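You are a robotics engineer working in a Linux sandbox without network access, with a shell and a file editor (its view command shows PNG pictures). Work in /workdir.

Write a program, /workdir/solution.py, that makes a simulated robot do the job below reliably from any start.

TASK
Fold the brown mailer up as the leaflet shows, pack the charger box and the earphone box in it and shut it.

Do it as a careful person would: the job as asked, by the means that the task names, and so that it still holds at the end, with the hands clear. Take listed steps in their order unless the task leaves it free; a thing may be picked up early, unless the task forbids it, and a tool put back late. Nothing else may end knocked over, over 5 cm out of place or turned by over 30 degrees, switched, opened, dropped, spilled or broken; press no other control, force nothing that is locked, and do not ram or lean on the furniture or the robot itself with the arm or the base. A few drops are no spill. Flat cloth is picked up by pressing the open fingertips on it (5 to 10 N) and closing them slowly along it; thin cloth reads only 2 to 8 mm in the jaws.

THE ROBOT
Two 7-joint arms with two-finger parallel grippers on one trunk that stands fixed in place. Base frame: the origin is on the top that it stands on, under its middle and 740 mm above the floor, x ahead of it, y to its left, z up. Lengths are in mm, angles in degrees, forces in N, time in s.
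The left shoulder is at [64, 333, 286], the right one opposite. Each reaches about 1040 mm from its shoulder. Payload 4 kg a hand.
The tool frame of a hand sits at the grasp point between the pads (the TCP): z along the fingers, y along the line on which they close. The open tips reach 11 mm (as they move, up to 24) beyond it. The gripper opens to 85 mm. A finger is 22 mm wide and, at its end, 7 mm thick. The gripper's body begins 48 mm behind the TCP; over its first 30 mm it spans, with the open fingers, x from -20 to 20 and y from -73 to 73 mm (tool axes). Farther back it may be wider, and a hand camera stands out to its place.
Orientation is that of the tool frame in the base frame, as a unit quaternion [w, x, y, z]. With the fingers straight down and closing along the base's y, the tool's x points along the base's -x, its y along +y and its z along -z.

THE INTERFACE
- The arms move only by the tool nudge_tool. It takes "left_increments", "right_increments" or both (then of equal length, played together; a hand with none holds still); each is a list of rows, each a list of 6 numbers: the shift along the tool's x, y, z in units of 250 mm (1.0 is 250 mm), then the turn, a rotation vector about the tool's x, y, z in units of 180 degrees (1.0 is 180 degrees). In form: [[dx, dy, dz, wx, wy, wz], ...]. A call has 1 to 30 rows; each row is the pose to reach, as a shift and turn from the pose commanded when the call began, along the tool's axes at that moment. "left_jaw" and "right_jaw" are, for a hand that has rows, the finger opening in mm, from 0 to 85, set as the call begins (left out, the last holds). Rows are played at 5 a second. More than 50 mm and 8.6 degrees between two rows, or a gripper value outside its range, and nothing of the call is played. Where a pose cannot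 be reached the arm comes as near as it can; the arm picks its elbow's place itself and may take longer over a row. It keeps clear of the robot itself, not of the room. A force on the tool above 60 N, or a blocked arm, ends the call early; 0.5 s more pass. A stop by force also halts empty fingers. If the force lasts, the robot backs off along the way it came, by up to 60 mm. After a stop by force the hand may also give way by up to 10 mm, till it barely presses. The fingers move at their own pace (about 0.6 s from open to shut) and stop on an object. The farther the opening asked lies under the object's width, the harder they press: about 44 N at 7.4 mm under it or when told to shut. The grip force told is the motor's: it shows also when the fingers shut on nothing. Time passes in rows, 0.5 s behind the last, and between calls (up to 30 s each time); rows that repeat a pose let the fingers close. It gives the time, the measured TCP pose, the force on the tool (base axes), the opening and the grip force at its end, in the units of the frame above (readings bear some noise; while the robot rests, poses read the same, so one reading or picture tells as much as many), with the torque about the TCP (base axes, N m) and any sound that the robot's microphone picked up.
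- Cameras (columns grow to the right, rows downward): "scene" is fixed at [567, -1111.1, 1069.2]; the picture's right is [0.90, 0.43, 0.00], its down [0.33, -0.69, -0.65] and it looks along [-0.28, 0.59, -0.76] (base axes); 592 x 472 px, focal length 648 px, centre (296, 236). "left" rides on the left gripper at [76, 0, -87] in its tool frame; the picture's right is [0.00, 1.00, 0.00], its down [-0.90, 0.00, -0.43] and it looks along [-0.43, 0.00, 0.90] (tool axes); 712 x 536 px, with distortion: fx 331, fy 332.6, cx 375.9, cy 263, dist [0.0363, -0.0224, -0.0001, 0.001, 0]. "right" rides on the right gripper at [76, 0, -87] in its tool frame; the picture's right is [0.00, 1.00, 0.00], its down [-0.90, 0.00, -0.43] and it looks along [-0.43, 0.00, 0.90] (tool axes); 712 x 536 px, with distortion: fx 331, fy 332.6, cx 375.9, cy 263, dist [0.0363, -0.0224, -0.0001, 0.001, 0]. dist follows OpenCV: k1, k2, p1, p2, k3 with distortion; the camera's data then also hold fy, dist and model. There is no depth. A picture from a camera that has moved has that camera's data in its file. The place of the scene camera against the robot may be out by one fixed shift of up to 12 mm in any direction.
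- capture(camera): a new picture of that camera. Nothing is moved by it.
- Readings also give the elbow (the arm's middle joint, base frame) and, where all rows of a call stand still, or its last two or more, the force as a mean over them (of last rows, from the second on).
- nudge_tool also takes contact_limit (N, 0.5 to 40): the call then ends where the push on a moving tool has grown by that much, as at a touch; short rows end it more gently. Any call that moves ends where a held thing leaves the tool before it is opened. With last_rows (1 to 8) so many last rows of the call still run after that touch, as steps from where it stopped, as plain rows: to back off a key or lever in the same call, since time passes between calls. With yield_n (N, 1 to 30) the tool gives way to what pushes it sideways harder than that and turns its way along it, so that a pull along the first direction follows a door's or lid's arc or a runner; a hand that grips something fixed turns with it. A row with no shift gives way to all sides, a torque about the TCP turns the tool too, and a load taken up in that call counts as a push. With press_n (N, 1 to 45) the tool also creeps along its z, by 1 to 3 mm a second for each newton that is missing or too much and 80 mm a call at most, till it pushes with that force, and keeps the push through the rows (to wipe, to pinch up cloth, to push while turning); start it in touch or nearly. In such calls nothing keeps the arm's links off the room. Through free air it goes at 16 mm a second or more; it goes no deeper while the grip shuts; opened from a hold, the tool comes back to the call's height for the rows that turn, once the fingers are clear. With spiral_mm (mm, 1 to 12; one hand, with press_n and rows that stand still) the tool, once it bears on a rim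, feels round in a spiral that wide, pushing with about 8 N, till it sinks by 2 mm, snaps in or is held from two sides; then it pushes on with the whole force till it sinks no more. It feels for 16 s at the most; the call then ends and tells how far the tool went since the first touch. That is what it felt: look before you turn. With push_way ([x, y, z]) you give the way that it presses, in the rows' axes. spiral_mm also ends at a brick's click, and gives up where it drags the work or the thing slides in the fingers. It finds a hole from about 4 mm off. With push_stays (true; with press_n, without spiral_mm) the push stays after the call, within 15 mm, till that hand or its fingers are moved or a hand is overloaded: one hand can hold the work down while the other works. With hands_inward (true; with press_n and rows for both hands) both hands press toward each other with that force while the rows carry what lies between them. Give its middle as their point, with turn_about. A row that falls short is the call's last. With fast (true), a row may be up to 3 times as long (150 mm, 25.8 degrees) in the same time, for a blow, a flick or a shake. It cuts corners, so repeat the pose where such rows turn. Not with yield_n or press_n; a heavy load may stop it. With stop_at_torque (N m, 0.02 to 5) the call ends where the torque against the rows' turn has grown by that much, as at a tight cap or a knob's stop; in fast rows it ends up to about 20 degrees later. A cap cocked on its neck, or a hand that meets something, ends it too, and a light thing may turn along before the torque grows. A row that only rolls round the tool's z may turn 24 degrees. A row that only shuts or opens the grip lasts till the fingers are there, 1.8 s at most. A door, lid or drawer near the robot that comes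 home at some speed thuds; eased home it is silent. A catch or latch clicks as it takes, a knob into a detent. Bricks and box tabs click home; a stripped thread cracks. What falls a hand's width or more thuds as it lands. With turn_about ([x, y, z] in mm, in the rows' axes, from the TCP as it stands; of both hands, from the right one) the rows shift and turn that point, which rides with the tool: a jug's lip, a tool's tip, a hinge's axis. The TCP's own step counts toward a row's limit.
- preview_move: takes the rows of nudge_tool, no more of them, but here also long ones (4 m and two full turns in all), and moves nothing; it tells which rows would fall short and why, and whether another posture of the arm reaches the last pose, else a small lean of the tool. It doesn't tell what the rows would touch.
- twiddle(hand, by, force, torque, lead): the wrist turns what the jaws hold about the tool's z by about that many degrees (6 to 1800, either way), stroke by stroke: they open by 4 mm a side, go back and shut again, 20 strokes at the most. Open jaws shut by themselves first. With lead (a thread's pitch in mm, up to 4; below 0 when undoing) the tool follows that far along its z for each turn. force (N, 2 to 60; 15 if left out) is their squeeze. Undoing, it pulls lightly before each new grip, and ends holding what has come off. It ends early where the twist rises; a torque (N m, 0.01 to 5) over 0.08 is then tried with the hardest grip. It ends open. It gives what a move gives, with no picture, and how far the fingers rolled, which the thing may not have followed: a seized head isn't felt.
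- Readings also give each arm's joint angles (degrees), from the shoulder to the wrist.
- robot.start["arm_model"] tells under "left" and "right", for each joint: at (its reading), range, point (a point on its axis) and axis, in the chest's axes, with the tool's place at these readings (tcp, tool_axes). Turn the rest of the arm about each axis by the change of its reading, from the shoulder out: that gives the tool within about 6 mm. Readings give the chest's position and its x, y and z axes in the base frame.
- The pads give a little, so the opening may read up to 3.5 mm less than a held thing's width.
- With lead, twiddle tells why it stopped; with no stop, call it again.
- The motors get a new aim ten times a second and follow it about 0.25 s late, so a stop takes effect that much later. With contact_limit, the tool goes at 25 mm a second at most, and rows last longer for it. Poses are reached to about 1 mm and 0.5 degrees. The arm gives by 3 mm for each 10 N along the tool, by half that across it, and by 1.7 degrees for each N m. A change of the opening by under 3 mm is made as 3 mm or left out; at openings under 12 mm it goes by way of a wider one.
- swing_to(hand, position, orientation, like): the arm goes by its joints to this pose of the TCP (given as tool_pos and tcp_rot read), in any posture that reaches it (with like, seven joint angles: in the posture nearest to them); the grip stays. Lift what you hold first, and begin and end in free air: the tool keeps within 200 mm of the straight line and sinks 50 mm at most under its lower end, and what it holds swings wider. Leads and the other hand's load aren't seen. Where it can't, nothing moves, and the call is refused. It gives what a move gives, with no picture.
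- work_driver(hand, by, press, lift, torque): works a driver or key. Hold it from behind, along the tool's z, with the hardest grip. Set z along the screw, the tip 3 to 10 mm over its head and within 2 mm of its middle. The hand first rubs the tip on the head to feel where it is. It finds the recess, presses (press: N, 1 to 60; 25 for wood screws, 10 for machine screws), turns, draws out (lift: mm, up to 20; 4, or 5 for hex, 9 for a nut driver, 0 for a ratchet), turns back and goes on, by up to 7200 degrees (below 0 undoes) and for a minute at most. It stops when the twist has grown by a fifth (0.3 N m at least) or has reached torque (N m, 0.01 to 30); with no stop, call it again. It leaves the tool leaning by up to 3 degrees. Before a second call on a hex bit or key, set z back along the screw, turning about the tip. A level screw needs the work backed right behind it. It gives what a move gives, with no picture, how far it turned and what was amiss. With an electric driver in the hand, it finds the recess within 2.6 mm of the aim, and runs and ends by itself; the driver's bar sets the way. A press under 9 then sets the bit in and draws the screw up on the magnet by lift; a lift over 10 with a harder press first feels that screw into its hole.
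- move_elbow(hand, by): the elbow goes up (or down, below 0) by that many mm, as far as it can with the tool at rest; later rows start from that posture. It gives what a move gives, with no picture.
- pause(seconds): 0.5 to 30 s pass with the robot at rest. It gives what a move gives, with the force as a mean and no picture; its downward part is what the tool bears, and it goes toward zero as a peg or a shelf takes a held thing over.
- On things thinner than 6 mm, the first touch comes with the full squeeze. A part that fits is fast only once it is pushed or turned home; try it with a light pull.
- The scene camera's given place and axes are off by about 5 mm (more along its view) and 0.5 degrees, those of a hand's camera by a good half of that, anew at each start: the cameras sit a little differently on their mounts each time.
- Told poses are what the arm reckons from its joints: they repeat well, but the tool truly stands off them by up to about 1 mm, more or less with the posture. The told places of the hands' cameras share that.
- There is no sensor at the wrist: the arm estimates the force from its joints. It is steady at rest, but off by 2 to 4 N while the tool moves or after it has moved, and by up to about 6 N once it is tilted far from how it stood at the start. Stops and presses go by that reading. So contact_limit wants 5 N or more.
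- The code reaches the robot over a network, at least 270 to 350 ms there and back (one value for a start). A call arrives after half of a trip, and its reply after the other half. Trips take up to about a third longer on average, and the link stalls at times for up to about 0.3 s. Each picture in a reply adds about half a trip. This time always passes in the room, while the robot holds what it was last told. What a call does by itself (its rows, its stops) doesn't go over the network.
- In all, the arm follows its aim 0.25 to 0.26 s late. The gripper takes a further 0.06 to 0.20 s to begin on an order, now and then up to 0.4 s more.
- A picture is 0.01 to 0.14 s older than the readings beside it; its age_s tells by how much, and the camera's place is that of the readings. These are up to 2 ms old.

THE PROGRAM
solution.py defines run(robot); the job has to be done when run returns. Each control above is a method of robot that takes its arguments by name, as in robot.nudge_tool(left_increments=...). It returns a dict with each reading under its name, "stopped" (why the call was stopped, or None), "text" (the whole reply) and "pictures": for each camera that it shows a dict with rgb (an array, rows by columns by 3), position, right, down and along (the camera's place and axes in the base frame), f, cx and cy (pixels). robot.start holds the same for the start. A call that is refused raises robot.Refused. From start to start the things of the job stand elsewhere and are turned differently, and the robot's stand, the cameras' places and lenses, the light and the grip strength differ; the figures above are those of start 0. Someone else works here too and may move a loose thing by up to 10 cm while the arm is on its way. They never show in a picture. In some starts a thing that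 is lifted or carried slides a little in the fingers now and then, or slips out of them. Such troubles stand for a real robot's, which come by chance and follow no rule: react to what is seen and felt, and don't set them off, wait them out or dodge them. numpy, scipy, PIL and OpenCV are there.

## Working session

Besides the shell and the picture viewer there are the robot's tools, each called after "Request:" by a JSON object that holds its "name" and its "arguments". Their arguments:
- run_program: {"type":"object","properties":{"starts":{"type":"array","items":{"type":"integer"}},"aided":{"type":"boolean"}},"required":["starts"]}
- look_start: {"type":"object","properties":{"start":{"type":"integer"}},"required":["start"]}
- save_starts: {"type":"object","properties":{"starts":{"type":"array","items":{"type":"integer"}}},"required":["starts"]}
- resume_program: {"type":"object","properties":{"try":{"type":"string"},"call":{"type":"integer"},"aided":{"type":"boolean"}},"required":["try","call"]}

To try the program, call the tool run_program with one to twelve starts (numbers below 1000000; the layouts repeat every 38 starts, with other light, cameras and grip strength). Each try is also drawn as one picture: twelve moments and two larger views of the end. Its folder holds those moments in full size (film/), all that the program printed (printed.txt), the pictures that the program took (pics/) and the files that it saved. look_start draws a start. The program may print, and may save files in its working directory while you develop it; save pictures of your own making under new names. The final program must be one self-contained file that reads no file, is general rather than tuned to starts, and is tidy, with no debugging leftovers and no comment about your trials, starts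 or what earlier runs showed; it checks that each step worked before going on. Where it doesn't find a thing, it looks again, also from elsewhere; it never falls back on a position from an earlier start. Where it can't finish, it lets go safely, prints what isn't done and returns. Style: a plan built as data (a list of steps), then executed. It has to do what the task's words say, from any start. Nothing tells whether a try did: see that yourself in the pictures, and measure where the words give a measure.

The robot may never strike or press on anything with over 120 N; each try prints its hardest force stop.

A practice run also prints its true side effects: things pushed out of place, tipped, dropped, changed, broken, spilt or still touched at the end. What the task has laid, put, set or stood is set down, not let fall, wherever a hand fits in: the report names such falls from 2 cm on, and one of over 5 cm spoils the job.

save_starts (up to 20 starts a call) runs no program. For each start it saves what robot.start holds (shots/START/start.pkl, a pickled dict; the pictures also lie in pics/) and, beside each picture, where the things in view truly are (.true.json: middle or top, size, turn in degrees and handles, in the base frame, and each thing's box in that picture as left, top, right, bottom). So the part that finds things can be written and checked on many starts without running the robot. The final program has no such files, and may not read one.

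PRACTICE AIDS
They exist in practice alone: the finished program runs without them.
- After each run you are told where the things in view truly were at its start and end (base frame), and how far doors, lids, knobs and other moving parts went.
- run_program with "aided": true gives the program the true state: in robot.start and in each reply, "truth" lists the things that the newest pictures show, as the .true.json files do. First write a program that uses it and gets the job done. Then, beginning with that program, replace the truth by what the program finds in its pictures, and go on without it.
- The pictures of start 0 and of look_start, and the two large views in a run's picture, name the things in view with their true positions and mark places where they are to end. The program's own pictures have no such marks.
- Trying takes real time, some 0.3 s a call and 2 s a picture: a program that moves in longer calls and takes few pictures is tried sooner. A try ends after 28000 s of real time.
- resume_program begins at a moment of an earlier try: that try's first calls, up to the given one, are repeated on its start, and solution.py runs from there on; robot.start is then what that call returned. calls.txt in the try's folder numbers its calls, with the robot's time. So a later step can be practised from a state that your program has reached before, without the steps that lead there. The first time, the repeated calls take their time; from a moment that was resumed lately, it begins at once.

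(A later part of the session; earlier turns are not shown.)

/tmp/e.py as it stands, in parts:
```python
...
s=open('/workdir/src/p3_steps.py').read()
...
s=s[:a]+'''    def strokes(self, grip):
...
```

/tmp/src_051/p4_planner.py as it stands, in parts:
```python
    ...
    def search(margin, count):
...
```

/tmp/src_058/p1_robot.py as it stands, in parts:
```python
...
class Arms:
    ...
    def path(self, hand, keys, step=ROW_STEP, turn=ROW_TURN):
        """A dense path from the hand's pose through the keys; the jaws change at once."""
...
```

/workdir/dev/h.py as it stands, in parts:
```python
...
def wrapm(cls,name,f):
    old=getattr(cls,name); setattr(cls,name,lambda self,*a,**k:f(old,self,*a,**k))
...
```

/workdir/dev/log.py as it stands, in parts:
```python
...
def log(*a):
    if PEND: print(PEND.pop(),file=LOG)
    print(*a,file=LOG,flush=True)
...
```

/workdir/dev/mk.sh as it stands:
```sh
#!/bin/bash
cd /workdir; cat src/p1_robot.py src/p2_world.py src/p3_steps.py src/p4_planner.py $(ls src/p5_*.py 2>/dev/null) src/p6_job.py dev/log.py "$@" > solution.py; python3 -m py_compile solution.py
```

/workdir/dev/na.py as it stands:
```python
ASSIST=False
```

View /workdir/runs/058_start233/film.png

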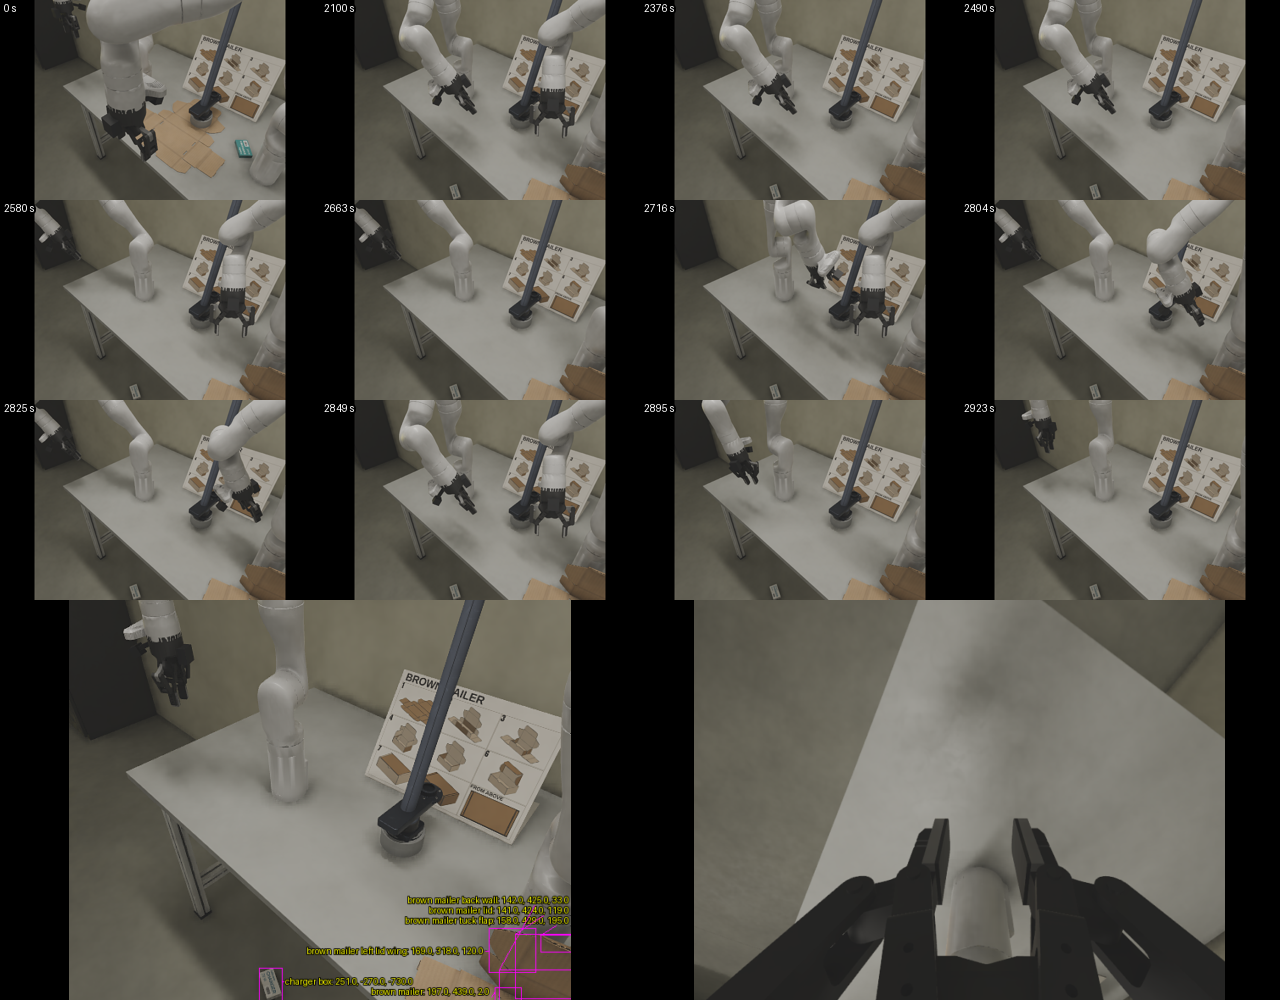

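```bash
cd /workdir; cat > /tmp/sheet.py <<'E'
import sys,glob,re,cv2,numpy as np,os
d,cam,a,b=sys.argv[1],sys.argv[2],int(sys.argv[3]),int(sys.argv[4])
fs=sorted([f for f in glob.glob(f'/workdir/runs/{d}/pics/*.png') if re.search(cam,os.path.basename(f)) and a<=int(os.path.basename(f).split('_')[0])<=b],key=lambda f:int(os.path.basename(f).split('_')[0]))[:24]
ims=[]
for f in fs:
    i=cv2.resize(cv2.imread(f),(320,250)); cv2.putText(i,os.path.basename(f)[:-4],(3,16),0,.55,(0,255,255),2); ims.append(i)
while len(ims)%4: ims.append(ims[0]*0)
cv2.imwrite('/tmp/v.png',np.vstack([np.hstack(ims[k:k+4]) for k in range(0,len(ims),4)])); print(len(fs))
E
python3 /tmp/sheet.py 058_start233 scene 0 400; cat src/p4_planner.py | sed -n 14,202p
```

```text
24
def in_chunks(function, items, size):
    parts = [function(items[k:k + size]) for k in range(0, max(len(items), 1), size)]
    return np.concatenate(parts)


def footing(folds):
    """Points of the mailer that have to lie on the table, lest it tip over the edge."""
    return np.r_[FLOOR_CORNERS, [(0, 110 * (folds["back wall"] < 70), 0)]]


def lying_room(scene, places, points, feet):
    """The room that card with these edge points and this footing has at each place."""
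    raised = points[points[:, 2] > 8]

    def room(some):
        gaps = [scene.room_gap(to_base(some[:, None], points)).min(-1) - 12,
                scene.inset(to_base(some[:, None], feet)).min(-1)]
        upright = to_base(some[:, None], raised)
        return np.min(gaps + [rod_gap(upright, a, b).min(-1, initial=999) - r - 8
                              for a, b, r in STAND[:5]], 0)
    return in_chunks(room, places, 2000)


def swept_card(step):
    """Edge points of the card on its way through a step."""
    states = [{name: angle + share * (step.after[name] - angle)
               for name, angle in step.before.items()} for share in (0, 0.2, 0.6, 1)]
    return thinned(np.concatenate([card_points(folds) for folds in states]), 24)


def best_ways(scene, step, places, held=None):
    """For each place: room, working hand, way and hold.  A hold already taken is favoured."""
    def best(some):
        found = np.zeros((len(some), 4))
        found[:, 0] = -99
        for index, hand in enumerate(HANDS):
            work, work_room, twist = scene.reach(hand, placed(some[:, None, None], step.samples))
            work_room = np.where(np.ptp(twist, axis=-1) < 180, work_room.min(-1), -99)
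            rows = np.flatnonzero(work_room.max(-1) > -10)
            holds = placed(some[rows, None, None], step.stances)
            hold, hold_room, _ = scene.reach(OTHER[hand], holds)
            hold_room = np.minimum(hold_room, scene.inset(holds[..., :3]) - 12).min(-1)
            rooms = np.broadcast_arrays(work_room[rows, :, None], hold_room[:, None], step.fits)
            room = np.minimum(np.min(rooms, 0), AMPLE)
            bonus = 0.02 * np.minimum(rooms, 70).sum(0) - step.awkward
            if held is not None and held[0] == OTHER[hand]:
                bonus = bonus + 12 * ((norm(step.holds - held[1]) < 1) & (room > ENOUGH))
            room, bonus = (part.reshape(len(rows), step.fits.size) for part in (room, bonus))
            top = np.argsort(-room - bonus, -1)[:, :12 if len(places) > 1 else 200]
            ways, takes = np.unravel_index(top, step.fits.shape)
            line = np.arange(len(rows))[:, None]
            apart = mutual_gap(work[rows[:, None], ways], hold[line, takes, :1]).min(-1)
            merit = np.minimum(room[line, top], step.gain * (apart - ARMS_APART)) + bonus[line, top]
            pick = line[:, 0], merit.argmax(-1)
            better = merit[pick] > found[rows, 0]
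            found[rows[better]] = stack(merit[pick], index, ways[pick], takes[pick])[better]
        return found

    found = np.zeros((len(places), 4))
    swept = swept_card(step)
    feet = np.r_[footing(step.before), [(0, step.rests, 0)]]
    found[:, 0] = np.minimum(lying_room(scene, places, swept[swept[:, 2] > 8], feet), 99)
    rows = np.flatnonzero(found[:, 0] > -10)
    lying = found[rows, 0]
    found[rows] = in_chunks(best, places[rows], 60)
    found[rows, 0] = np.minimum(found[rows, 0], 2 * lying + 6)
    return found


def cramped(scene, step):
    return step.rooms(scene, scene.mailer[None])[0] < ENOUGH


def cost_of(room):
    return np.where(room > 0, 0.6 * np.maximum(AMPLE - room, 0) ** 2, np.inf)


def within_reach(scene):
    spans = np.array([norm(GRID[:, :2] - SHOULDER[hand][:2]) for hand in HANDS])
    return (spans.max(0) < 900) & (spans.min(0) > 150) & (scene.inset(GRID * [1, 1, 0]) > 45)


def outlook(scene, steps):
    """For each step and each place of the grid, what it costs to do it there and go on."""
    rows = np.flatnonzero(within_reach(scene))
    costs, onward = {}, np.zeros(len(GRID))
    for step in reversed(steps):
        cost = np.full(len(GRID), np.inf)
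        cost[rows] = cost_of(step.rooms(scene, GRID[rows]))
        costs[step.name] = cost + onward
        onward = np.minimum(costs[step.name], min(costs[step.name].min() + MOVE_COST, 1e5))
    return costs


def handles(folds):
    """The grips by which the mailer can be drawn over the table: (hand, pose) each."""
    names = ["front wall"] if folds["front wall"] > 40 else ["flap"] if folds["flap"] > 40 else []
    return [(hand, grip) for name in names for hand in HANDS
            for grip in grips_on(name, (0,), (-24, 0, 24))]


def drag_room(scene, hand, grip, places, points):
    _, room, twist = scene.reach(hand, placed(places, grip))
    return np.minimum(room, lying_room(scene, places, points, footing(scene.folds)) + 5), twist


def between(start, end, step=20.0, turn=6.0):
    count = int(max(norm(end[:2] - start[:2]) / step, abs(end[2] - start[2]) / turn)) + 1
    return np.linspace(start, end, count + 1)


def plan_drag(scene, costs):
    """The legs, (hand, grip, places) each, that take the mailer to the best place in reach."""
    grips, points = handles(scene.folds), card_points(scene.folds)
    rows = np.flatnonzero(scene.inset(GRID * [1, 1, 0]) > 45)
    lying = lying_room(scene, GRID[rows], points, footing(scene.folds))
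    rows, lying = rows[lying > 0], lying[lying > 0]
    count, places = len(rows), GRID[rows]
    index = np.full(len(GRID), -1)
    index[rows] = np.arange(count)
    index = np.pad(index.reshape(GRID_SHAPE), ((1, 1), (1, 1), (0, 0)), constant_values=-1)
    pairs = np.concatenate([stack(index, np.roll(index, shift, (0, 1, 2))).reshape(-1, 2)
                            for shift in itertools.product((-1, 0, 1), repeat=3) if any(shift)])
    a, b = pairs[pairs.min(1) >= 0].astype(int).T
    length = lambda p, q: np.hypot(norm(p[..., :2] - q[..., :2]), 1.5 * wrap(p[..., 2] - q[..., 2]))
    source, first = count * (len(grips) + 1), length(places, scene.mailer)
    edges = []
    for layer, (hand, grip) in enumerate(grips, 1):
        _, room, twist = scene.reach(hand, placed(places, grip))
        worry = 0.4 * (1 + (np.maximum(AMPLE - np.minimum(room, lying), 0) / 12) ** 2)
        good = (room[a] > 3) & (room[b] > 3) & (np.abs(twist[a] - twist[b]) < 60)
        nodes, free = layer * count + np.arange(count), np.flatnonzero(room > 3)
        edges += [stack(nodes[a], nodes[b], length(places[a], places[b]) * worry[b])[good],
                  stack(nodes, np.arange(count), 1.0)[free],
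                  stack(np.arange(count), nodes, GRIP_COST + 150 * worry)[free]]
        _, here, twist_here = scene.reach(hand, placed(scene.mailer[None], grip))
        if here[0] > 0:
            near = free[(first[free] < 75) & (np.abs(twist[free] - twist_here) < 60)]
            edges.append(stack(source, nodes[near], first[near] + cost_of(here[0]) + 1))
    edges = np.concatenate(edges) if edges else np.zeros((0, 3))
    graph = coo_matrix((edges[:, 2], edges[:, :2].astype(int).T), (source + 1, source + 1))
    distance, previous = dijkstra(graph.tocsr(), indices=source, return_predecessors=True)
    total = distance[:count] + costs[rows]
    if not np.isfinite(total).any():
        raise Halt("there is no place within reach at which to go on")
    chain = chain_from(int(total.argmin()), previous)[-2::-1]
    legs, start = [], scene.mailer
    for layer, nodes in itertools.groupby(chain, lambda node: node // count):
        if layer:
            way = np.array([start] + [places[node % count] for node in nodes])
            way[:, 2] = np.unwrap(way[:, 2], period=360)
            legs.append((*grips[layer - 1], straightened(scene, *grips[layer - 1], way, points)))
            start = way[-1]
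    return legs


def straightened(scene, hand, grip, way, points):
    """The way with its corners cut wherever that leaves as much room."""
    rooms = drag_room(scene, hand, grip, way, points)[0]
    kept = [0]
    while kept[-1] < len(way) - 1:
        for end in range(len(way) - 1, kept[-1], -1):
            room, twist = drag_room(scene, hand, grip, between(way[kept[-1]], way[end]), points)
            if (room.min() > min(rooms[kept[-1]:end + 1].min() - 2, 20)
                    and np.abs(np.diff(twist)).max() < 60):
                break
        kept.append(end)
    return np.concatenate([between(way[i], way[j])[1:] for i, j in zip(kept, kept[1:])])


SHOVES = stack(*np.meshgrid(*2 * [np.arange(-150, 151, 30.0)]), 0).reshape(-1, 3)
SHOVERS = shifted(holds_at([(0, 70), (0, 15), (-45, 35), (45, 35), (0, 135)],
                           [(0, 0), (0, 90)] + [(14, way) for way in range(0, 360, 45)], 0), z=4)


def plan_shove(scene, step):
    """What it costs to get room for a step by sliding the flat blank, and the stroke for it."""
    shares = np.linspace(0, 2, 9)[:, None, None]
    lying = lying_room(scene, (scene.mailer + shares * SHOVES).reshape(-1, 3),
                       card_points(scene.folds), footing(scene.folds))
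    clear = np.cumprod(lying.reshape(len(shares), -1) >= min(lying[0], 0) - 1, 0)
    length = norm(SHOVES)
    costs = cost_of(step.rooms(scene, scene.mailer + SHOVES)) + length + 200 * (length > 0)
    best = np.where(clear[4], costs, np.inf).argmin()
    if not clear[4, best] or np.isinf(costs[best]):
        return np.inf, np.zeros(3)
    return costs[best], SHOVES[best] * (2 if clear[8, best] and length[best] < 90 else 1)
```

View /tmp/v.png

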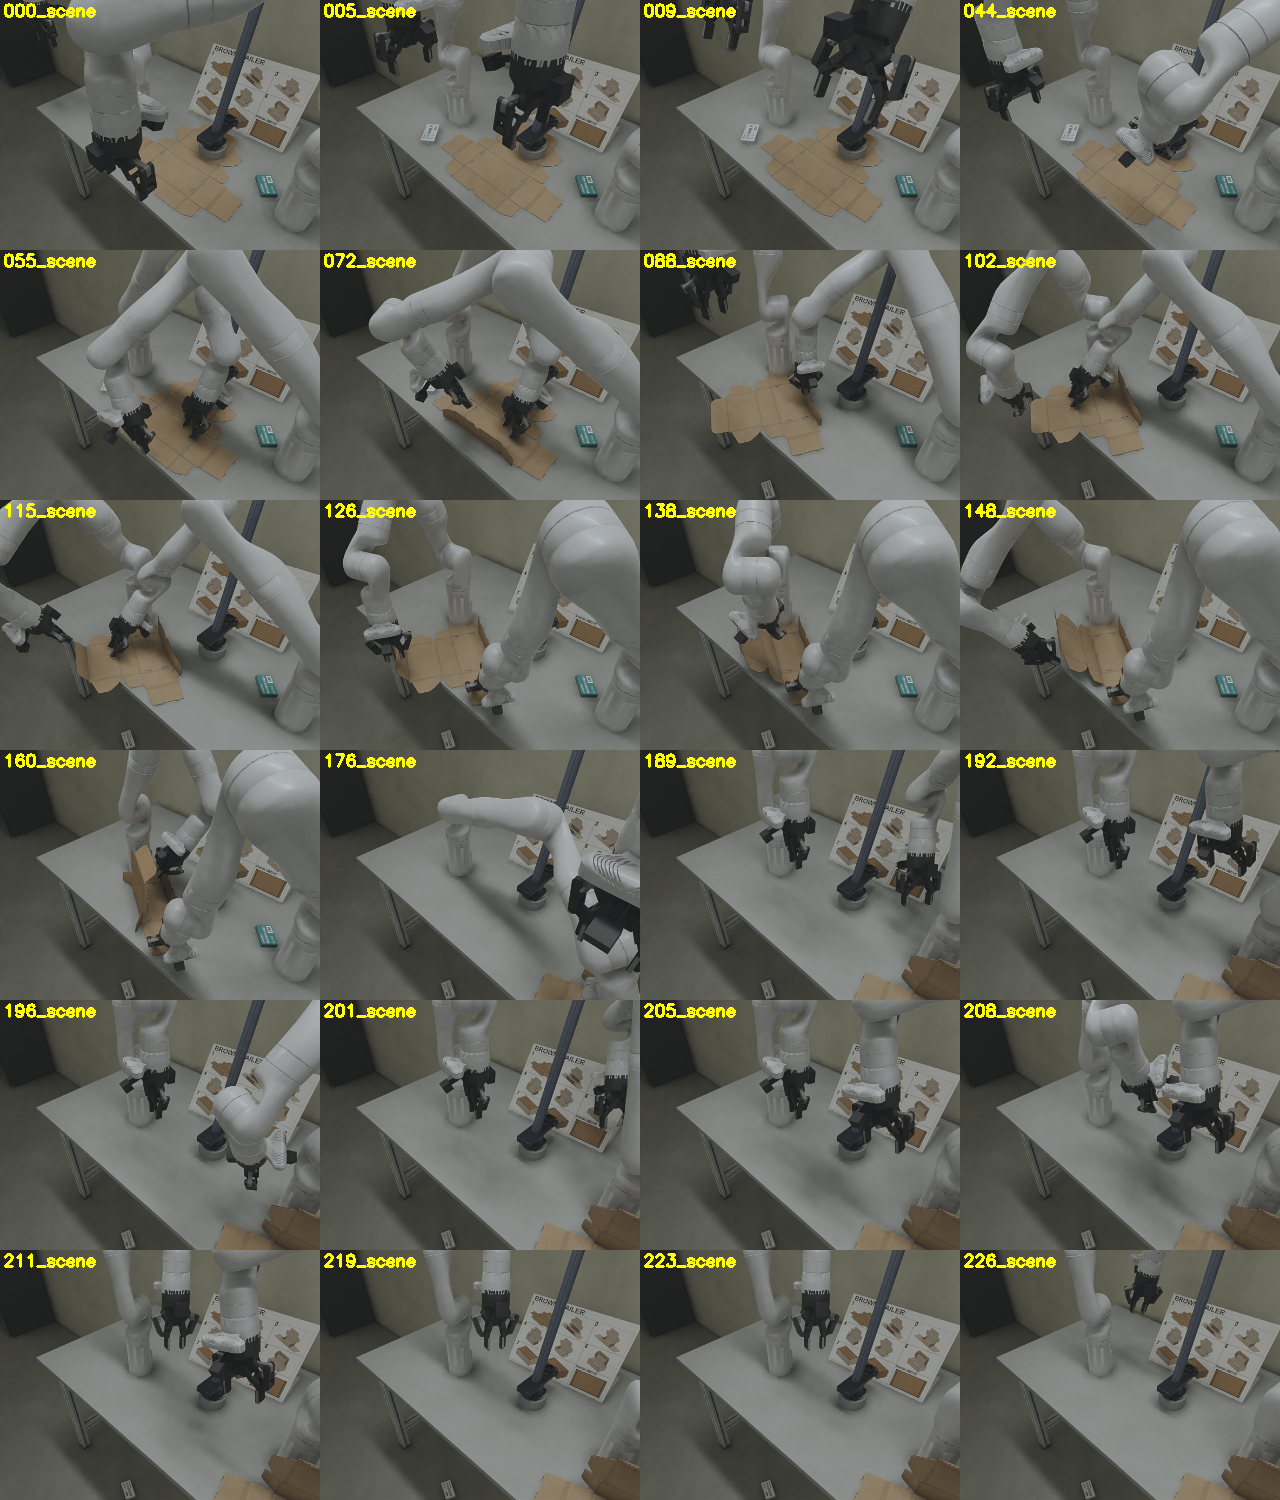

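```bash
cd /workdir; sed -n 330,417p src/p4_planner.py; cat src/p2_world.py | sed -n 60,155p; grep -n "^GRID\|^AMPLE\|^ENOUGH\|^MOVE_COST\|^GRIP_COST" -A1 src/*.py; cat /tmp/dry/5.txt | cut -c1-160 | grep -v view | head -40
```

```text
            return with_jaw(dense(air.tautened(keys, margin)), goal[JAW])
    return None


def grip_room(scene, hand, name, grips, places=None):
    """The room that a hand has to take a box by these grips, where it lies or at those places."""
    places = scene.boxes[name] if places is None else places[:, None]
    poses = placed(places, grips)
    balls, room, _ = scene.reach(hand, poses)
    room = np.minimum(room, scene.reach(hand, shifted(poses, z=70))[1])
    low = balls[..., :IN_HAND, :]
    gaps = [room] + [(scene.box_gap(low, other) - RADII[:IN_HAND]).min(-1) + 4
                     for other in scene.boxes if other != name]
    raised = [panel for panel, outline in outlines(scene.folds).items() if outline[:, 2].max() > 8]
    if raised:
        gaps.append(hand_gap(to_local(scene.mailer, low), scene.folds, raised))
    return np.min(gaps, 0)


def packing_room(scene, hand, name):
    """The room that a hand has for each packing grip, from either end of a box."""
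    return grip_room(scene, hand, name, Pack.grips, scene.boxes[name] + [[0, 0, 0], [0, 0, 180]])


def footprint(step, place):
    """Points on the table that the card or the fingers may pass over in a step."""
    tips = step.samples.reshape(-1, 7)[:, :3]
    ring = 35 * stack(cos(np.arange(0, 360, 60)), sin(np.arange(0, 360, 60)), 0)
    points = np.r_[swept_card(step), (tips[tips[:, Z] < 45][:, None] + ring).reshape(-1, 3)]
    return to_base(place, thinned(points[points[:, 2] < 45] * [1, 1, 0], 24))


def trail(folds, places):
    """Points on the table that the card passes over as it is drawn along."""
    points = card_points(folds)
    swept = to_base(places[:, None], points[points[:, 2] < 45] * [1, 1, 0])
    return thinned(swept.reshape(-1, 3), 16)


def ground_needed(scene, steps, costs):
    """Points on the table that the card is likely to pass over in these steps."""
    scene, ground = replace(scene), []
    for step in steps:
        scene.folds = step.before
        if handles(scene.folds) and cramped(replace(scene, boxes={}), step):
            places = GRID[[costs[step.name].argmin()]]
            with suppress(Halt):
                places = np.concatenate([leg[2] for leg in plan_drag(scene, costs[step.name])])
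            ground.append(trail(scene.folds, places))
            scene.mailer = places[-1]
        ground.append(footprint(step, scene.mailer))
    return thinned(np.concatenate(ground), 24)


def plan_parking(scene, name, ground, packer=None):
    """Choices of (hand, grip, place) that take a box off that ground, the best first.

    If the hand that is to pack it is given, the place is for that hand, before the mailer.
    """
    spots = GRID[(GRID[:, 2] % 30 == 0) & (scene.inset(GRID * [1, 1, 0]) > 70)]
    others = [place[None, :2] for other, place in scene.boxes.items() if other != name]
    apart = in_chunks(lambda some: norm(some[:, None, :2] - ground[:, :2]).min(-1), spots, 500) - 56
    for other in others:
        apart = np.minimum(apart, 2 * (norm(spots[:, :2] - other) - 125))
    spots, apart = spots[apart > 10], apart[apart > 10]
    far = 0.05 * norm(spots[:, :2] - scene.boxes[name][:2])
    if packer:
        far = norm(to_local(scene.mailer, spots)[:, :2] - [0, -150])
    awkward = norm(BOX_GRIPS[:, [X, LEAN_X, LEAN_Y]] * [0.3, 0.1, 1.0])
    found = []
    for hand in HANDS:
        ease = np.minimum(grip_room(scene, hand, name, BOX_GRIPS), AMPLE) - awkward
        later = np.max([grip_room(scene, packer or hand, name, Pack.grips[:1], spots + [0, 0, turn])
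                        for turn in (0, 180)], (0, 2))
        for index in [k for k in np.argsort(-ease)[:6] if ease[k] + awkward[k] > -4]:
            level = BOX_GRIPS[index] * LEVEL
            room = np.minimum(grip_room(scene, hand, name, level[None], spots)[:, 0], later)
            merit = (3 * ease[index] + 3 * np.minimum(room, AMPLE) + np.minimum(apart, 130) - far
                     - 9999 * (room < ENOUGH))
            found += [(merit[k], hand, BOX_GRIPS[index], spots[k]) for k in np.argsort(-merit)[:2]]
    found.sort(key=lambda choice: -choice[0])
    return [choice for merit, *choice in found if merit > -5000]


LENS, LENS_TILT = np.array([76.0, 0.0, 111.0]), 25.5        # a hand's camera, along the hand's axes
STANCES = np.array([pose(0, 0, 0, yaw, lean, toward) for yaw in range(0, 360, 30)
                    for lean in (0, 15, 30) for toward in range(0, 360 if lean else 1, 45)])

TRAY = np.array([98.3, 56.5, 63.0])          # half sizes and height
TABLE = np.array([700.0, 375.0])            # half sizes; the wall runs along its +y edge
LEAFLET = np.array([210.0, 96.5, 265.0])    # half sizes and height; it faces -y
LEAFLET_RAKE = 30.0                         # its board leans back by this much


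def panel_frames(folds):
    """For each panel, the rotation and shift that take it from the flat blank to its place."""
    frames = {"": (np.eye(3), np.zeros(3))}
    for name, panel in PANELS.items():
        axis = np.array([sin(panel.outward), -cos(panel.outward), 0.0])
        turn = cv2.Rodrigues(axis * np.radians(folds[name]))[0]
        matrix, shift = frames[panel.parent]
        frames[name] = matrix @ turn, matrix @ (panel.hinge - turn @ panel.hinge) + shift
    return frames


def outlines(folds):
    frames = panel_frames(folds)
    return {name: panel.outline @ frames[name][0].T + frames[name][1]
            for name, panel in PANELS.items()}


def card_gap(points, folds, names=PANELS):
    """The distance from points, given in the mailer's frame, to those panels."""
    frames = panel_frames(folds)
    return np.min([PANELS[name].gap((points - frames[name][1]) @ frames[name][0])
                   for name in names], 0)


def hand_gap(balls, folds, names=PANELS):
    """The gap from a hand's balls, given in the mailer's frame, to those panels."""
    return (card_gap(balls, folds, names) - RADII[:IN_HAND]).min(-1)


def behind_card(points, eye, folds):
    """Which points the card hides from an eye; all is given in the mailer's frame."""
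    hidden = np.zeros(np.broadcast(points, eye).shape[:-1], bool)
    for name, (matrix, shift) in list(panel_frames(folds).items())[1:]:
        p, e = ((q - shift) @ matrix - CARD / 2 * UP for q in (points, eye))
        crosses = p[..., 2] * e[..., 2] < 0
        share = p[..., 2] / np.where(crosses, p[..., 2] - e[..., 2], 1)
        sides = PANELS[name].sides
        through = (p + share[..., None] * (e - p))[..., :2]
        hidden |= crosses & ((through @ sides[:, :2].T + sides[:, 2]).max(-1) < 1.5)
    return hidden


def card_points(folds):
    """Points all round the panels' edges."""
    points = []
    for outline in outlines(folds).values():
        for a, b in zip(outline, np.roll(outline, -1, 0)):
            points += list(np.linspace(a, b, int(norm(b - a) // 35) + 1, endpoint=False))
    return thinned(np.array(points), 18)


def thinned(points, spacing):
    return points[np.unique(np.round(points / spacing), axis=0, return_index=True)[1]]


@dataclass
class Scene:
    """Where things stand; each place is x, y and a heading."""
    table: np.ndarray = None
    leaflet: np.ndarray = None
    mailer: np.ndarray = None
    folds: dict = field(default_factory=FLAT.copy)
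    boxes: dict = field(default_factory=dict)       # those that lie on the table
    packed: dict = field(default_factory=dict)      # those in the tray, in the mailer's frame

    def room_gap(self, points):
        """Distance from points to the wall and the leaflet."""
        gap = TABLE[1] - to_local(self.table, points)[..., 1]
        if self.leaflet is None:
            return gap
        p = to_local(self.leaflet, points)
        board = p[..., 2] * sin(LEAFLET_RAKE) - (p[..., 1] + LEAFLET[1]) * cos(LEAFLET_RAKE)
        return np.minimum(gap, np.maximum(board, box_gap(p, -LEAFLET, LEAFLET)))

    def box_gap(self, points, name):
        half = BOXES[name] * [0.5, 0.5, 1.0]
        return box_gap(to_local(self.boxes[name], points), -half, half)

    def inset(self, points):
        """How far points lie within the table's edges."""
        return (TABLE - np.abs(to_local(self.table, points)[..., :2])).min(-1)

    def reach(self, hand, poses):
        """For poses of a hand: its arm's balls, the room that it has, its last joint."""
        balls, room, twist = posture(hand, poses)
        near = room > -15
        some = balls[near]
        room[near] = np.min([room[near], stand_gap(some) - 8,
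                             (self.room_gap(some) - RADII).min(-1) - 8], 0)
        return balls, room, twist
src/p4_planner.py:5:AMPLE = 30.0                # room beyond this counts for little
src/p4_planner.py:6:ENOUGH = 8.0                # with this much room a step is done where the mailer lies
src/p4_planner.py:7:MOVE_COST, GRIP_COST = 700.0, 400.0
src/p4_planner.py:8:GRID_AXES = np.arange(80, 681, 40.0), np.arange(-720, 721, 40.0), np.arange(-180, 180, 15.0)
src/p4_planner.py:9:GRID = np.stack(np.meshgrid(*GRID_AXES, indexing="ij"), -1).reshape(-1, 3)
src/p4_planner.py:10:GRID_SHAPE = tuple(len(axis) for axis in GRID_AXES)
src/p4_planner.py-11-FLOOR_CORNERS = PANELS["floor"].outline * [0.8, 0.8, 1]
  14   81 == front wall
  14   87    parks charger box right [  0.   0.   5. 180. -36.   0.  74.] [  80. -600. -180.]
  26   87    in hand [0. 0. 0. 0. 0. 0. 0.] [ 0.  0.  0.  0. -0.  0.  0.] 0.0
  31   90    parks earphone box right [ 27.   0.   8.   0. -12.  10.  74.] [ 240. -600.   30.]
  58   90    in hand [0. 0. 0. 0. 0. 0. 0.] [ 0.  0.  0.  0. -0.  0.  0.] 0.0
  63   90  room 17.3 right hold [-60.  25.   3. 120. -15.  26.  44.] way [ -60. -140.   -1.  -90.    0.    0.    0.]
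  79   90  work
  87   90    edge beyond 0.0 [ 0.  0. -0.]
  95   90    short -0.0
 114   90 == flap
 114   91    drag left [  0.  -56.5  26.  180.    0.    0.   34. ] [ 160. -160.  240.]
 134   91  room 28.0 right hold [ 30. 145.   3. 270.  -0. -30.  44.] way [  0.  305.9   1.4  90.  -20.    0.    0. ]
 154   91  work
 162   91    edge beyond 0.0 [0. 0. 0.]
 170   91    short 0.0
 177   91 == lid
 177   91  room 29.8 right hold [-168.     0.     2.8  180.   -28.     0.    62. ] way [-50. 228.  26. 180.   0.  -0.   0.]
 197   92  work
 220   92 == back wall
 220   92  room 38.7 right hold [-168.     0.     2.8  180.   -28.     0.    62. ] way [-72.   81.4  48.7   0.    0.   34.    0. ]
 226   92  work
 232   92    short 0.0
 253   92 == right back ear
 253   93    drag right [  0.  -56.5  26.  180.  -24.   -0.   34. ] [200. 400. 105.]
 280   93  room 33.0 left hold [  0.  -56.5  26.  180.  -24.   -0.   34. ] way [138. 105.  16.   0.  38.   0.   0.]
 286   93  work
 302   93 == right front ear
 302   93  room 39.0 left hold [  0.  -56.5  26.  180.  -24.   -0.   34. ] way [ 138. -109.   27.  315.   18.    0.    0.]
 306   94  work
 323   94 == right side
 323   94  room 28.8 left hold [-52.  -56.5  26.  180.  -36.   -0.   34. ] way [120.  47. 128. -90.  28.   0.   0.]
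 339   94  work
 405   94 == left back ear
 405   94    drag right [  0.  -56.5  26.  180.  -24.   -0.   34. ] [ 200. -240.  135.]
 425   95  room 30.0 right hold [ 52.  -56.5  26.    0.   12.    0.   34. ] way [-138.   108.4   16.   155.   -38.     0.     0. ]
 447   95  work
 466   95 == left front ear
 466   95  room 42.5 right hold [ 52.  -56.5  26.    0.   12.    0.   34. ] way [-138. -109.   27.  225.  -18.    0.    0.]
 472   95  work
 487   95 == left side
```

```bash
cd /workdir; python3 /tmp/sheet.py 058_start240 . 30 400; cat runs/058_start240/calls.txt | awk '{printf "%s:%s:%s ",$1,$2,substr($4,1,3)}'; for k in $(seq 0 37); do echo -n "$k:$(grep -c parks /tmp/dry/$k.txt) "; done; grep -l "== shut" runs/05[0-6]*/log.txt | wc -l; ls runs | grep -E "start(5|43|81|119|157|195|12|50|88|126|164|202)$"
```

```text
24
1:4.7:nud 2:9.4:nud 3:9.7:cap 4:10.3:cap 5:10.8:cap 6:14.6:nud 7:14.9:cap 8:15.4:cap 9:15.9:cap 10:20.9:nud 11:21.2:cap 12:25.7:nud 13:28.4:swi 14:28.8:cap 15:32.0:nud 16:34.7:nud 17:36.1:mov 18:36.5:cap 19:41.6:nud 20:42.7:nud 21:46.6:swi 22:46.9:cap 23:53.3:nud 24:53.6:cap 25:54.1:cap 26:59.4:nud 27:59.8:cap 28:60.2:cap 29:65.3:nud 30:65.6:cap 31:66.2:cap 32:99.3:nud 33:103.2:nud 34:104.7:mov 35:106.3:nud 36:108.0:nud 37:109.2:nud 38:110.5:nud 39:113.9:nud 40:115.5:nud 41:119.8:nud 42:120.2:cap 43:120.7:cap 44:124.1:nud 45:127.0:swi 46:129.4:nud 47:131.2:nud 48:133.2:nud 49:134.7:nud 50:136.1:nud 51:139.0:nud 52:141.6:nud 53:143.0:mov 54:143.3:cap 55:143.8:cap 56:144.3:cap 57:146.1:nud 58:148.2:nud 59:152.4:nud 60:153.9:nud 61:156.1:nud 62:160.6:nud 63:163.9:nud 64:166.6:nud 65:166.9:cap 66:167.5:cap 67:170.0:nud 68:171.4:nud 69:173.7:nud 70:175.7:nud 71:177.1:nud 72:179.0:nud 73:181.0:nud 74:183.3:nud 75:183.6:cap 76:184.1:cap 77:185.2:cap 78:185.7:cap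 79:186.8:cap 80:187.3:cap 81:188.4:cap 82:188.9:cap 83:190.0:cap 84:190.5:cap 85:191.5:cap 86:192.1:cap 87:193.2:cap 88:193.8:cap 89:194.9:cap 90:195.4:cap 91:196.6:cap 92:197.1:cap 93:198.2:cap 94:198.7:cap 95:201.6:nud 0:1 1:2 2:0 3:2 4:1 5:2 6:2 7: 8:1 9:1 10:1 11:2 12:0 13: 14:2 15:2 16:1 17:2 18:2 19:2 20:2 21:2 22:1 23:2 24:1 25:2 26:2 27:1 28:2 29:2 30:2 31:1 32:2 33:1 34:1 35:1 36: 37:1 26
041_start43
044_start81
048_start81
049_start119
049_start126
050_start119grep: /tmp/dry/7.txt: No such file or directory
grep: /tmp/dry/13.txt: No such file or directory
grep: /tmp/dry/36.txt: No such file or directory
```

View /tmp/v.png

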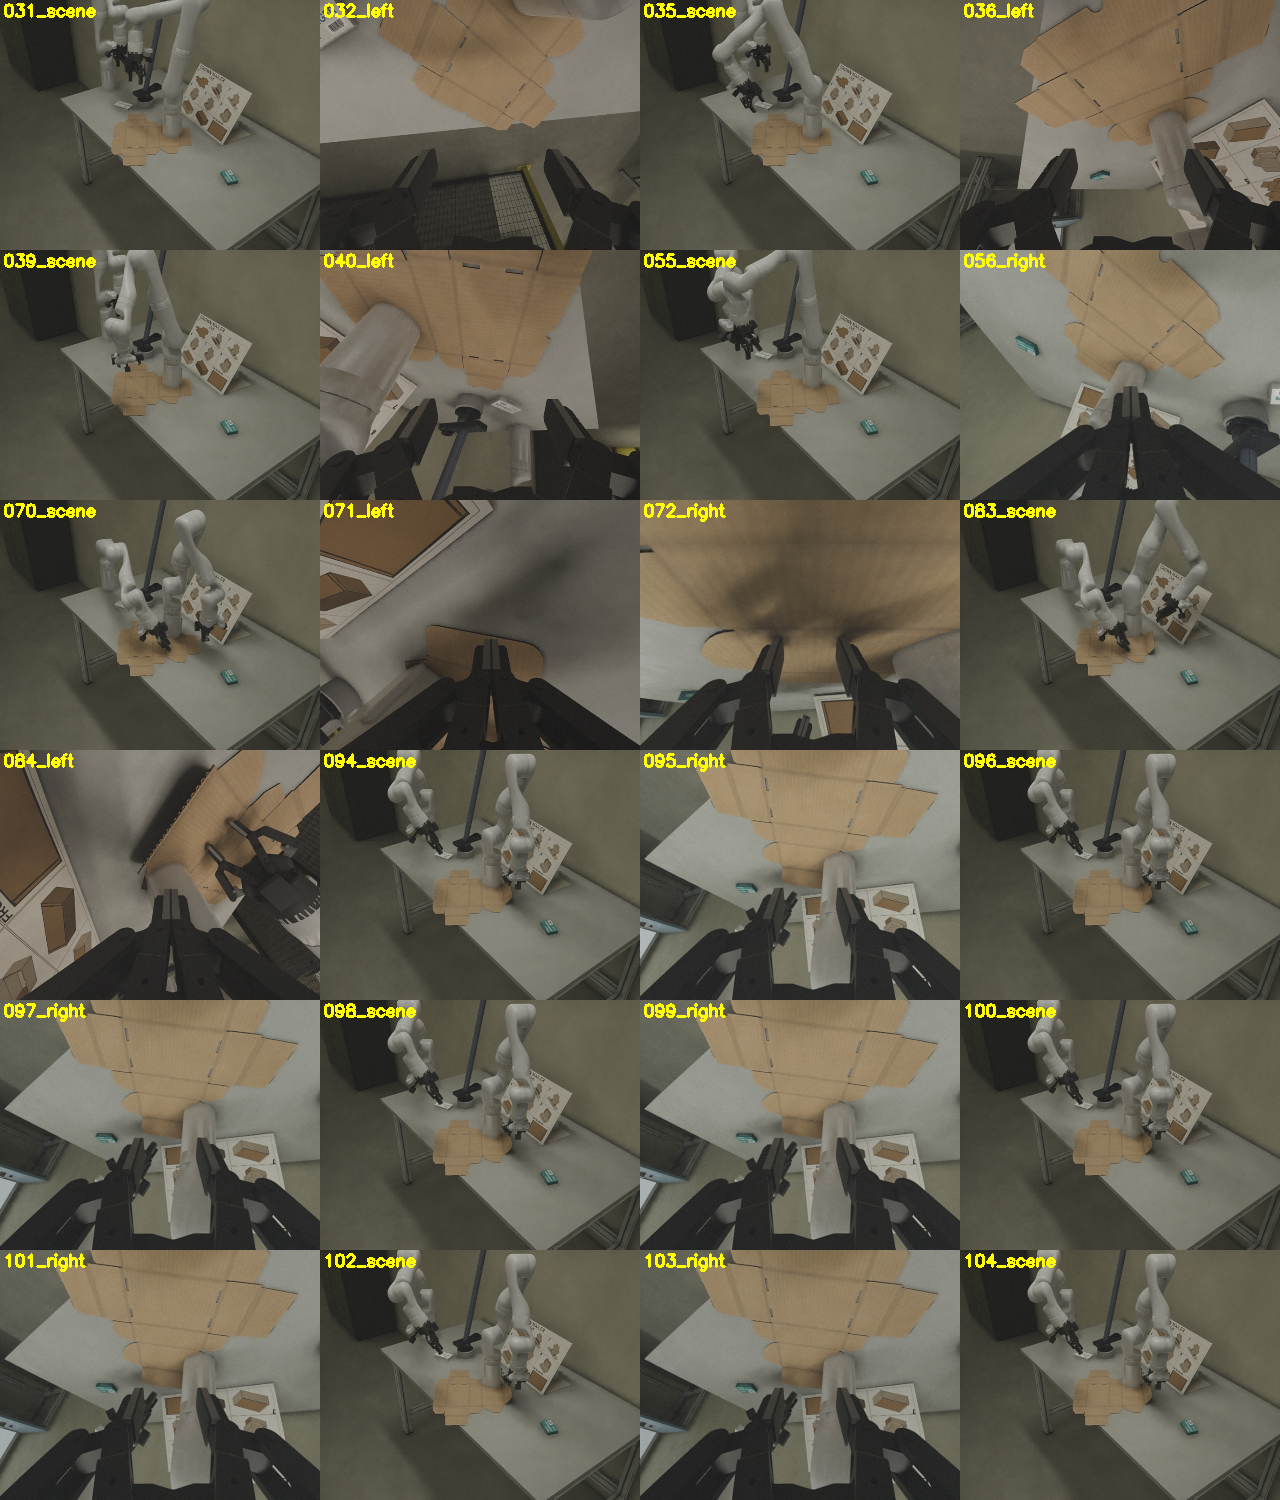

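```bash
cd /workdir; cat > dev/x7.py <<'E'

def _pp(scene,name,ground,packer=None,_old=plan_parking):
    r=_old(scene,name,ground,packer); log('   parking',name,len(r),len(ground)); _pk.dump((scene.__dict__,name,ground,JOB.arms.told),open('park_%d_%s.pkl'%(SPY.n,name[0]),'wb')); return r
plan_parking=_pp
def _dr(old,J,*a):
    _pk.dump(dict(scene=J.scene.__dict__,told=J.arms.told),open('drag_%d.pkl'%SPY.n,'wb')); raise KeyError('stop')
wrapm(Hands,'drag',_dr)
E
dev/mk.sh dev/na.py dev/h.py dev/x7.py
```

```text
(no output)
```

Request:
{"name": "run_program", "arguments": {"starts": [233,240], "aided": true}}

```text
start 233: the program ran to its end; ended at 185 s after 64 calls; force stops 0; side effects: none; picture: runs/059_start233/film.png
truly, at the start (base frame, mm): brown mailer middle [166.0, -28.0, 2.0], turned 92.0 degrees; charger box middle [210.0, -335.0, 10.0], turned -141.0 degrees; brown mailer inside top [162.0, -28.0, 3.0], turned 92.0 degrees; earphone box middle [13.0, 224.0, 9.0], turned -137.0 degrees; brown mailer right front ear middle [249.0, 95.0, 2.0], turned to -0.0 degrees (shut 90.0, open 0.0); brown mailer front wall middle [254.0, -25.0, 2.0], turned to 0.0 degrees (shut 90.0, open 0.0); brown mailer right outer wall middle [162.0, 102.0, 2.0], turned to -0.0 degrees (shut 90.0, open 0.0); brown mailer right wall top middle [161.0, 137.0, 2.0], turned to 0.0 degrees (shut 90.0, open 0.0); brown mailer left front ear middle [257.0, -145.0, 2.0], turned to -0.0 degrees (shut 90.0, open 0.0); brown mailer right inner wall middle [160.0, 171.0, 2.0], turned to 0.0 degrees (shut 90.0, open 0.0)
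truly, at the end (base frame, mm): brown mailer middle [203.0, -27.0, 2.0], turned 93.0 degrees; charger box middle [210.0, -335.0, 10.0], turned -141.0 degrees; brown mailer inside top [199.0, -27.0, 3.0], turned 93.0 degrees; earphone box middle [13.0, 224.0, 9.0], turned -137.0 degrees; brown mailer left front ear middle [273.0, -143.0, 31.0], turned to -13.1 degrees (shut 90.0, open 0.0); brown mailer left inner wall middle [214.0, -226.0, 2.0], turned to -0.0 degrees (shut 90.0, open 0.0); brown mailer left wall top middle [212.0, -191.0, 2.0], turned to -0.0 degrees (shut 90.0, open 0.0); brown mailer right inner wall middle [193.0, 172.0, 2.0], turned to -0.0 degrees (shut 90.0, open 0.0); brown mailer left outer wall middle [210.0, -157.0, 2.0], turned to 0.0 degrees (shut 90.0, open 0.0); brown mailer right front ear middle [261.0, 96.0, 31.0], turned to -13.1 degrees (shut 90.0, open 0.0); brown mailer right wall top middle [195.0, 138.0, 2.0], turned to -0.1 degrees (shut 90.0, open 0.0); brown mailer right outer wall middle [197.0, 103.0, 2.0], turned to 0.1 degrees (shut 90.0, open 0.0); brown mailer left back ear middle [123.0, -151.0, 2.0], turned to 0.2 degrees (shut 90.0, open 0.0); brown mailer front wall middle [261.0, -24.0, 33.0], turned to 87.6 degrees (shut 90.0, open 0.0); brown mailer right back ear middle [111.0, 88.0, 2.0], turned to 0.1 degrees (shut 90.0, open 0.0); brown mailer left lid wing middle [35.0, -146.0, 2.0], turned to 0.1 degrees (shut 90.0, open 0.0)
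truly, parts that move: brown mailer right front ear turns from 90 (shut) to 0 (open) degrees: -0 at the start, -27.9 to -0 on the way, -13.1 at the end; brown mailer front wall turns from 90 (shut) to 0 (open) degrees: 0 at the start, 0 to 147 on the way, 87.6 at the end; brown mailer right outer wall turns from 90 (shut) to 0 (open) degrees: -0 at the start, -0 to 0.1 on the way, 0.1 at the end; brown mailer right wall top turns from 90 (shut) to 0 (open) degrees: 0 at the start, -0.1 to 0 on the way, -0.1 at the end; brown mailer left front ear turns from 90 (shut) to 0 (open) degrees: -0 at the start, -27.9 to -0 on the way, -13.1 at the end; brown mailer right inner wall turns from 90 (shut) to 0 (open) degrees: 0 at the start, 0 to 0 on the way, -0 at the end; brown mailer left inner wall turns from 90 (shut) to 0 (open) degrees: 0 at the start, 0 to 0 on the way, -0 at the end; brown mailer left outer wall turns from 90 (shut) to 0 (open) degrees: -0 at the start, -0 to 0.1 on the way, 0 at the end
Stopped: 'stop'.  Not done: flap, lid, back wall, right back ear, right front ear, right outer wall, right inner wall, left back ear, left front ear, left outer wall, left inner wall, left wing, right wing, charger box, earphone box, shut

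start 240: the program ran to its end; ended at 194 s after 78 calls; force stops 0; side effects: none; picture: runs/059_start240/film.png
truly, at the start (base frame, mm): brown mailer middle [231.0, 245.0, 2.0], turned 55.0 degrees; charger box middle [119.0, -56.0, 10.0], turned 114.0 degrees; brown mailer inside top [227.0, 247.0, 3.0], turned 55.0 degrees; earphone box middle [73.0, 760.0, 9.0], turned -111.0 degrees; brown mailer left front ear middle [232.0, 97.0, 2.0], turned to -0.0 degrees (shut 90.0, open 0.0); brown mailer front wall middle [302.0, 194.0, 2.0], turned to 0.0 degrees (shut 90.0, open 0.0); brown mailer left outer wall middle [155.0, 139.0, 2.0], turned to -0.0 degrees (shut 90.0, open 0.0); brown mailer right front ear middle [371.0, 293.0, 2.0], turned to -0.0 degrees (shut 90.0, open 0.0); brown mailer left inner wall middle [116.0, 82.0, 2.0], turned to 0.0 degrees (shut 90.0, open 0.0); brown mailer right inner wall middle [345.0, 408.0, 2.0], turned to 0.0 degrees (shut 90.0, open 0.0); brown mailer right wall top middle [326.0, 380.0, 2.0], turned to 0.0 degrees (shut 90.0, open 0.0); brown mailer right outer wall middle [306.0, 351.0, 2.0], turned to -0.0 degrees (shut 90.0, open 0.0); brown mailer left back ear middle [91.0, 197.0, 2.0], turned to 0.0 degrees (shut 90.0, open 0.0); brown mailer back wall middle [159.0, 296.0, 2.0], turned to -0.0 degrees (shut 90.0, open 0.0); brown mailer right back ear middle [229.0, 393.0, 2.0], turned to 0.0 degrees (shut 90.0, open 0.0); brown mailer right lid wing middle [151.0, 436.0, 2.0], turned to 0.0 degrees (shut 90.0, open 0.0)
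truly, at the end (base frame, mm): brown mailer middle [250.0, 319.0, 2.0], turned 55.0 degrees; charger box middle [119.0, -56.0, 10.0], turned 114.0 degrees; brown mailer inside top [246.0, 321.0, 3.0], turned 55.0 degrees; earphone box middle [73.0, 760.0, 9.0], turned -111.0 degrees; brown mailer left front ear middle [251.0, 171.0, 2.0], turned to 0.0 degrees (shut 90.0, open 0.0); brown mailer left inner wall middle [135.0, 156.0, 2.0], turned to -0.0 degrees (shut 90.0, open 0.0); mailer leaflet middle [-194.0, 368.0, 133.0], turned 84.0 degrees; brown mailer left wall top middle [155.0, 184.0, 2.0], turned to -0.0 degrees (shut 90.0, open 0.0); brown mailer left outer wall middle [175.0, 212.0, 2.0], turned to 0.0 degrees (shut 90.0, open 0.0); brown mailer tuck flap middle [49.0, 460.0, 25.0], turned to 55.0 degrees (shut 90.0, open 0.0); brown mailer front wall middle [321.0, 268.0, 2.0], turned to 0.1 degrees (shut 90.0, open 0.0); brown mailer left back ear middle [110.0, 270.0, 2.0], turned to 0.3 degrees (shut 90.0, open 0.0)
truly, parts that move: brown mailer left front ear turns from 90 (shut) to 0 (open) degrees: -0 at the start, -0 to -0 on the way, 0 at the end; brown mailer front wall turns from 90 (shut) to 0 (open) degrees: 0 at the start, 0 to 0.1 on the way, 0.1 at the end; brown mailer left outer wall turns from 90 (shut) to 0 (open) degrees: -0 at the start, -0 to -0 on the way, 0 at the end; brown mailer right front ear turns from 90 (shut) to 0 (open) degrees: -0 at the start, -0 to -0 on the way, 0 at the end; brown mailer left inner wall turns from 90 (shut) to 0 (open) degrees: 0 at the start, 0 to 0 on the way, -0 at the end; brown mailer right inner wall turns from 90 (shut) to 0 (open) degrees: 0 at the start, 0 to 0 on the way, -0 at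 the end; brown mailer right wall top turns from 90 (shut) to 0 (open) degrees: 0 at the start, 0 to 0 on the way, -0 at the end; brown mailer right outer wall turns from 90 (shut) to 0 (open) degrees: -0 at the start, -0 to 0.1 on the way, 0 at the end
Stopped: 'stop'.  Not done: front wall, lid, back wall, right back ear, right front ear, right outer wall, right inner wall, left back ear, left front ear, left outer wall, left inner wall, left wing, right wing, charger box, earphone box, shut
```

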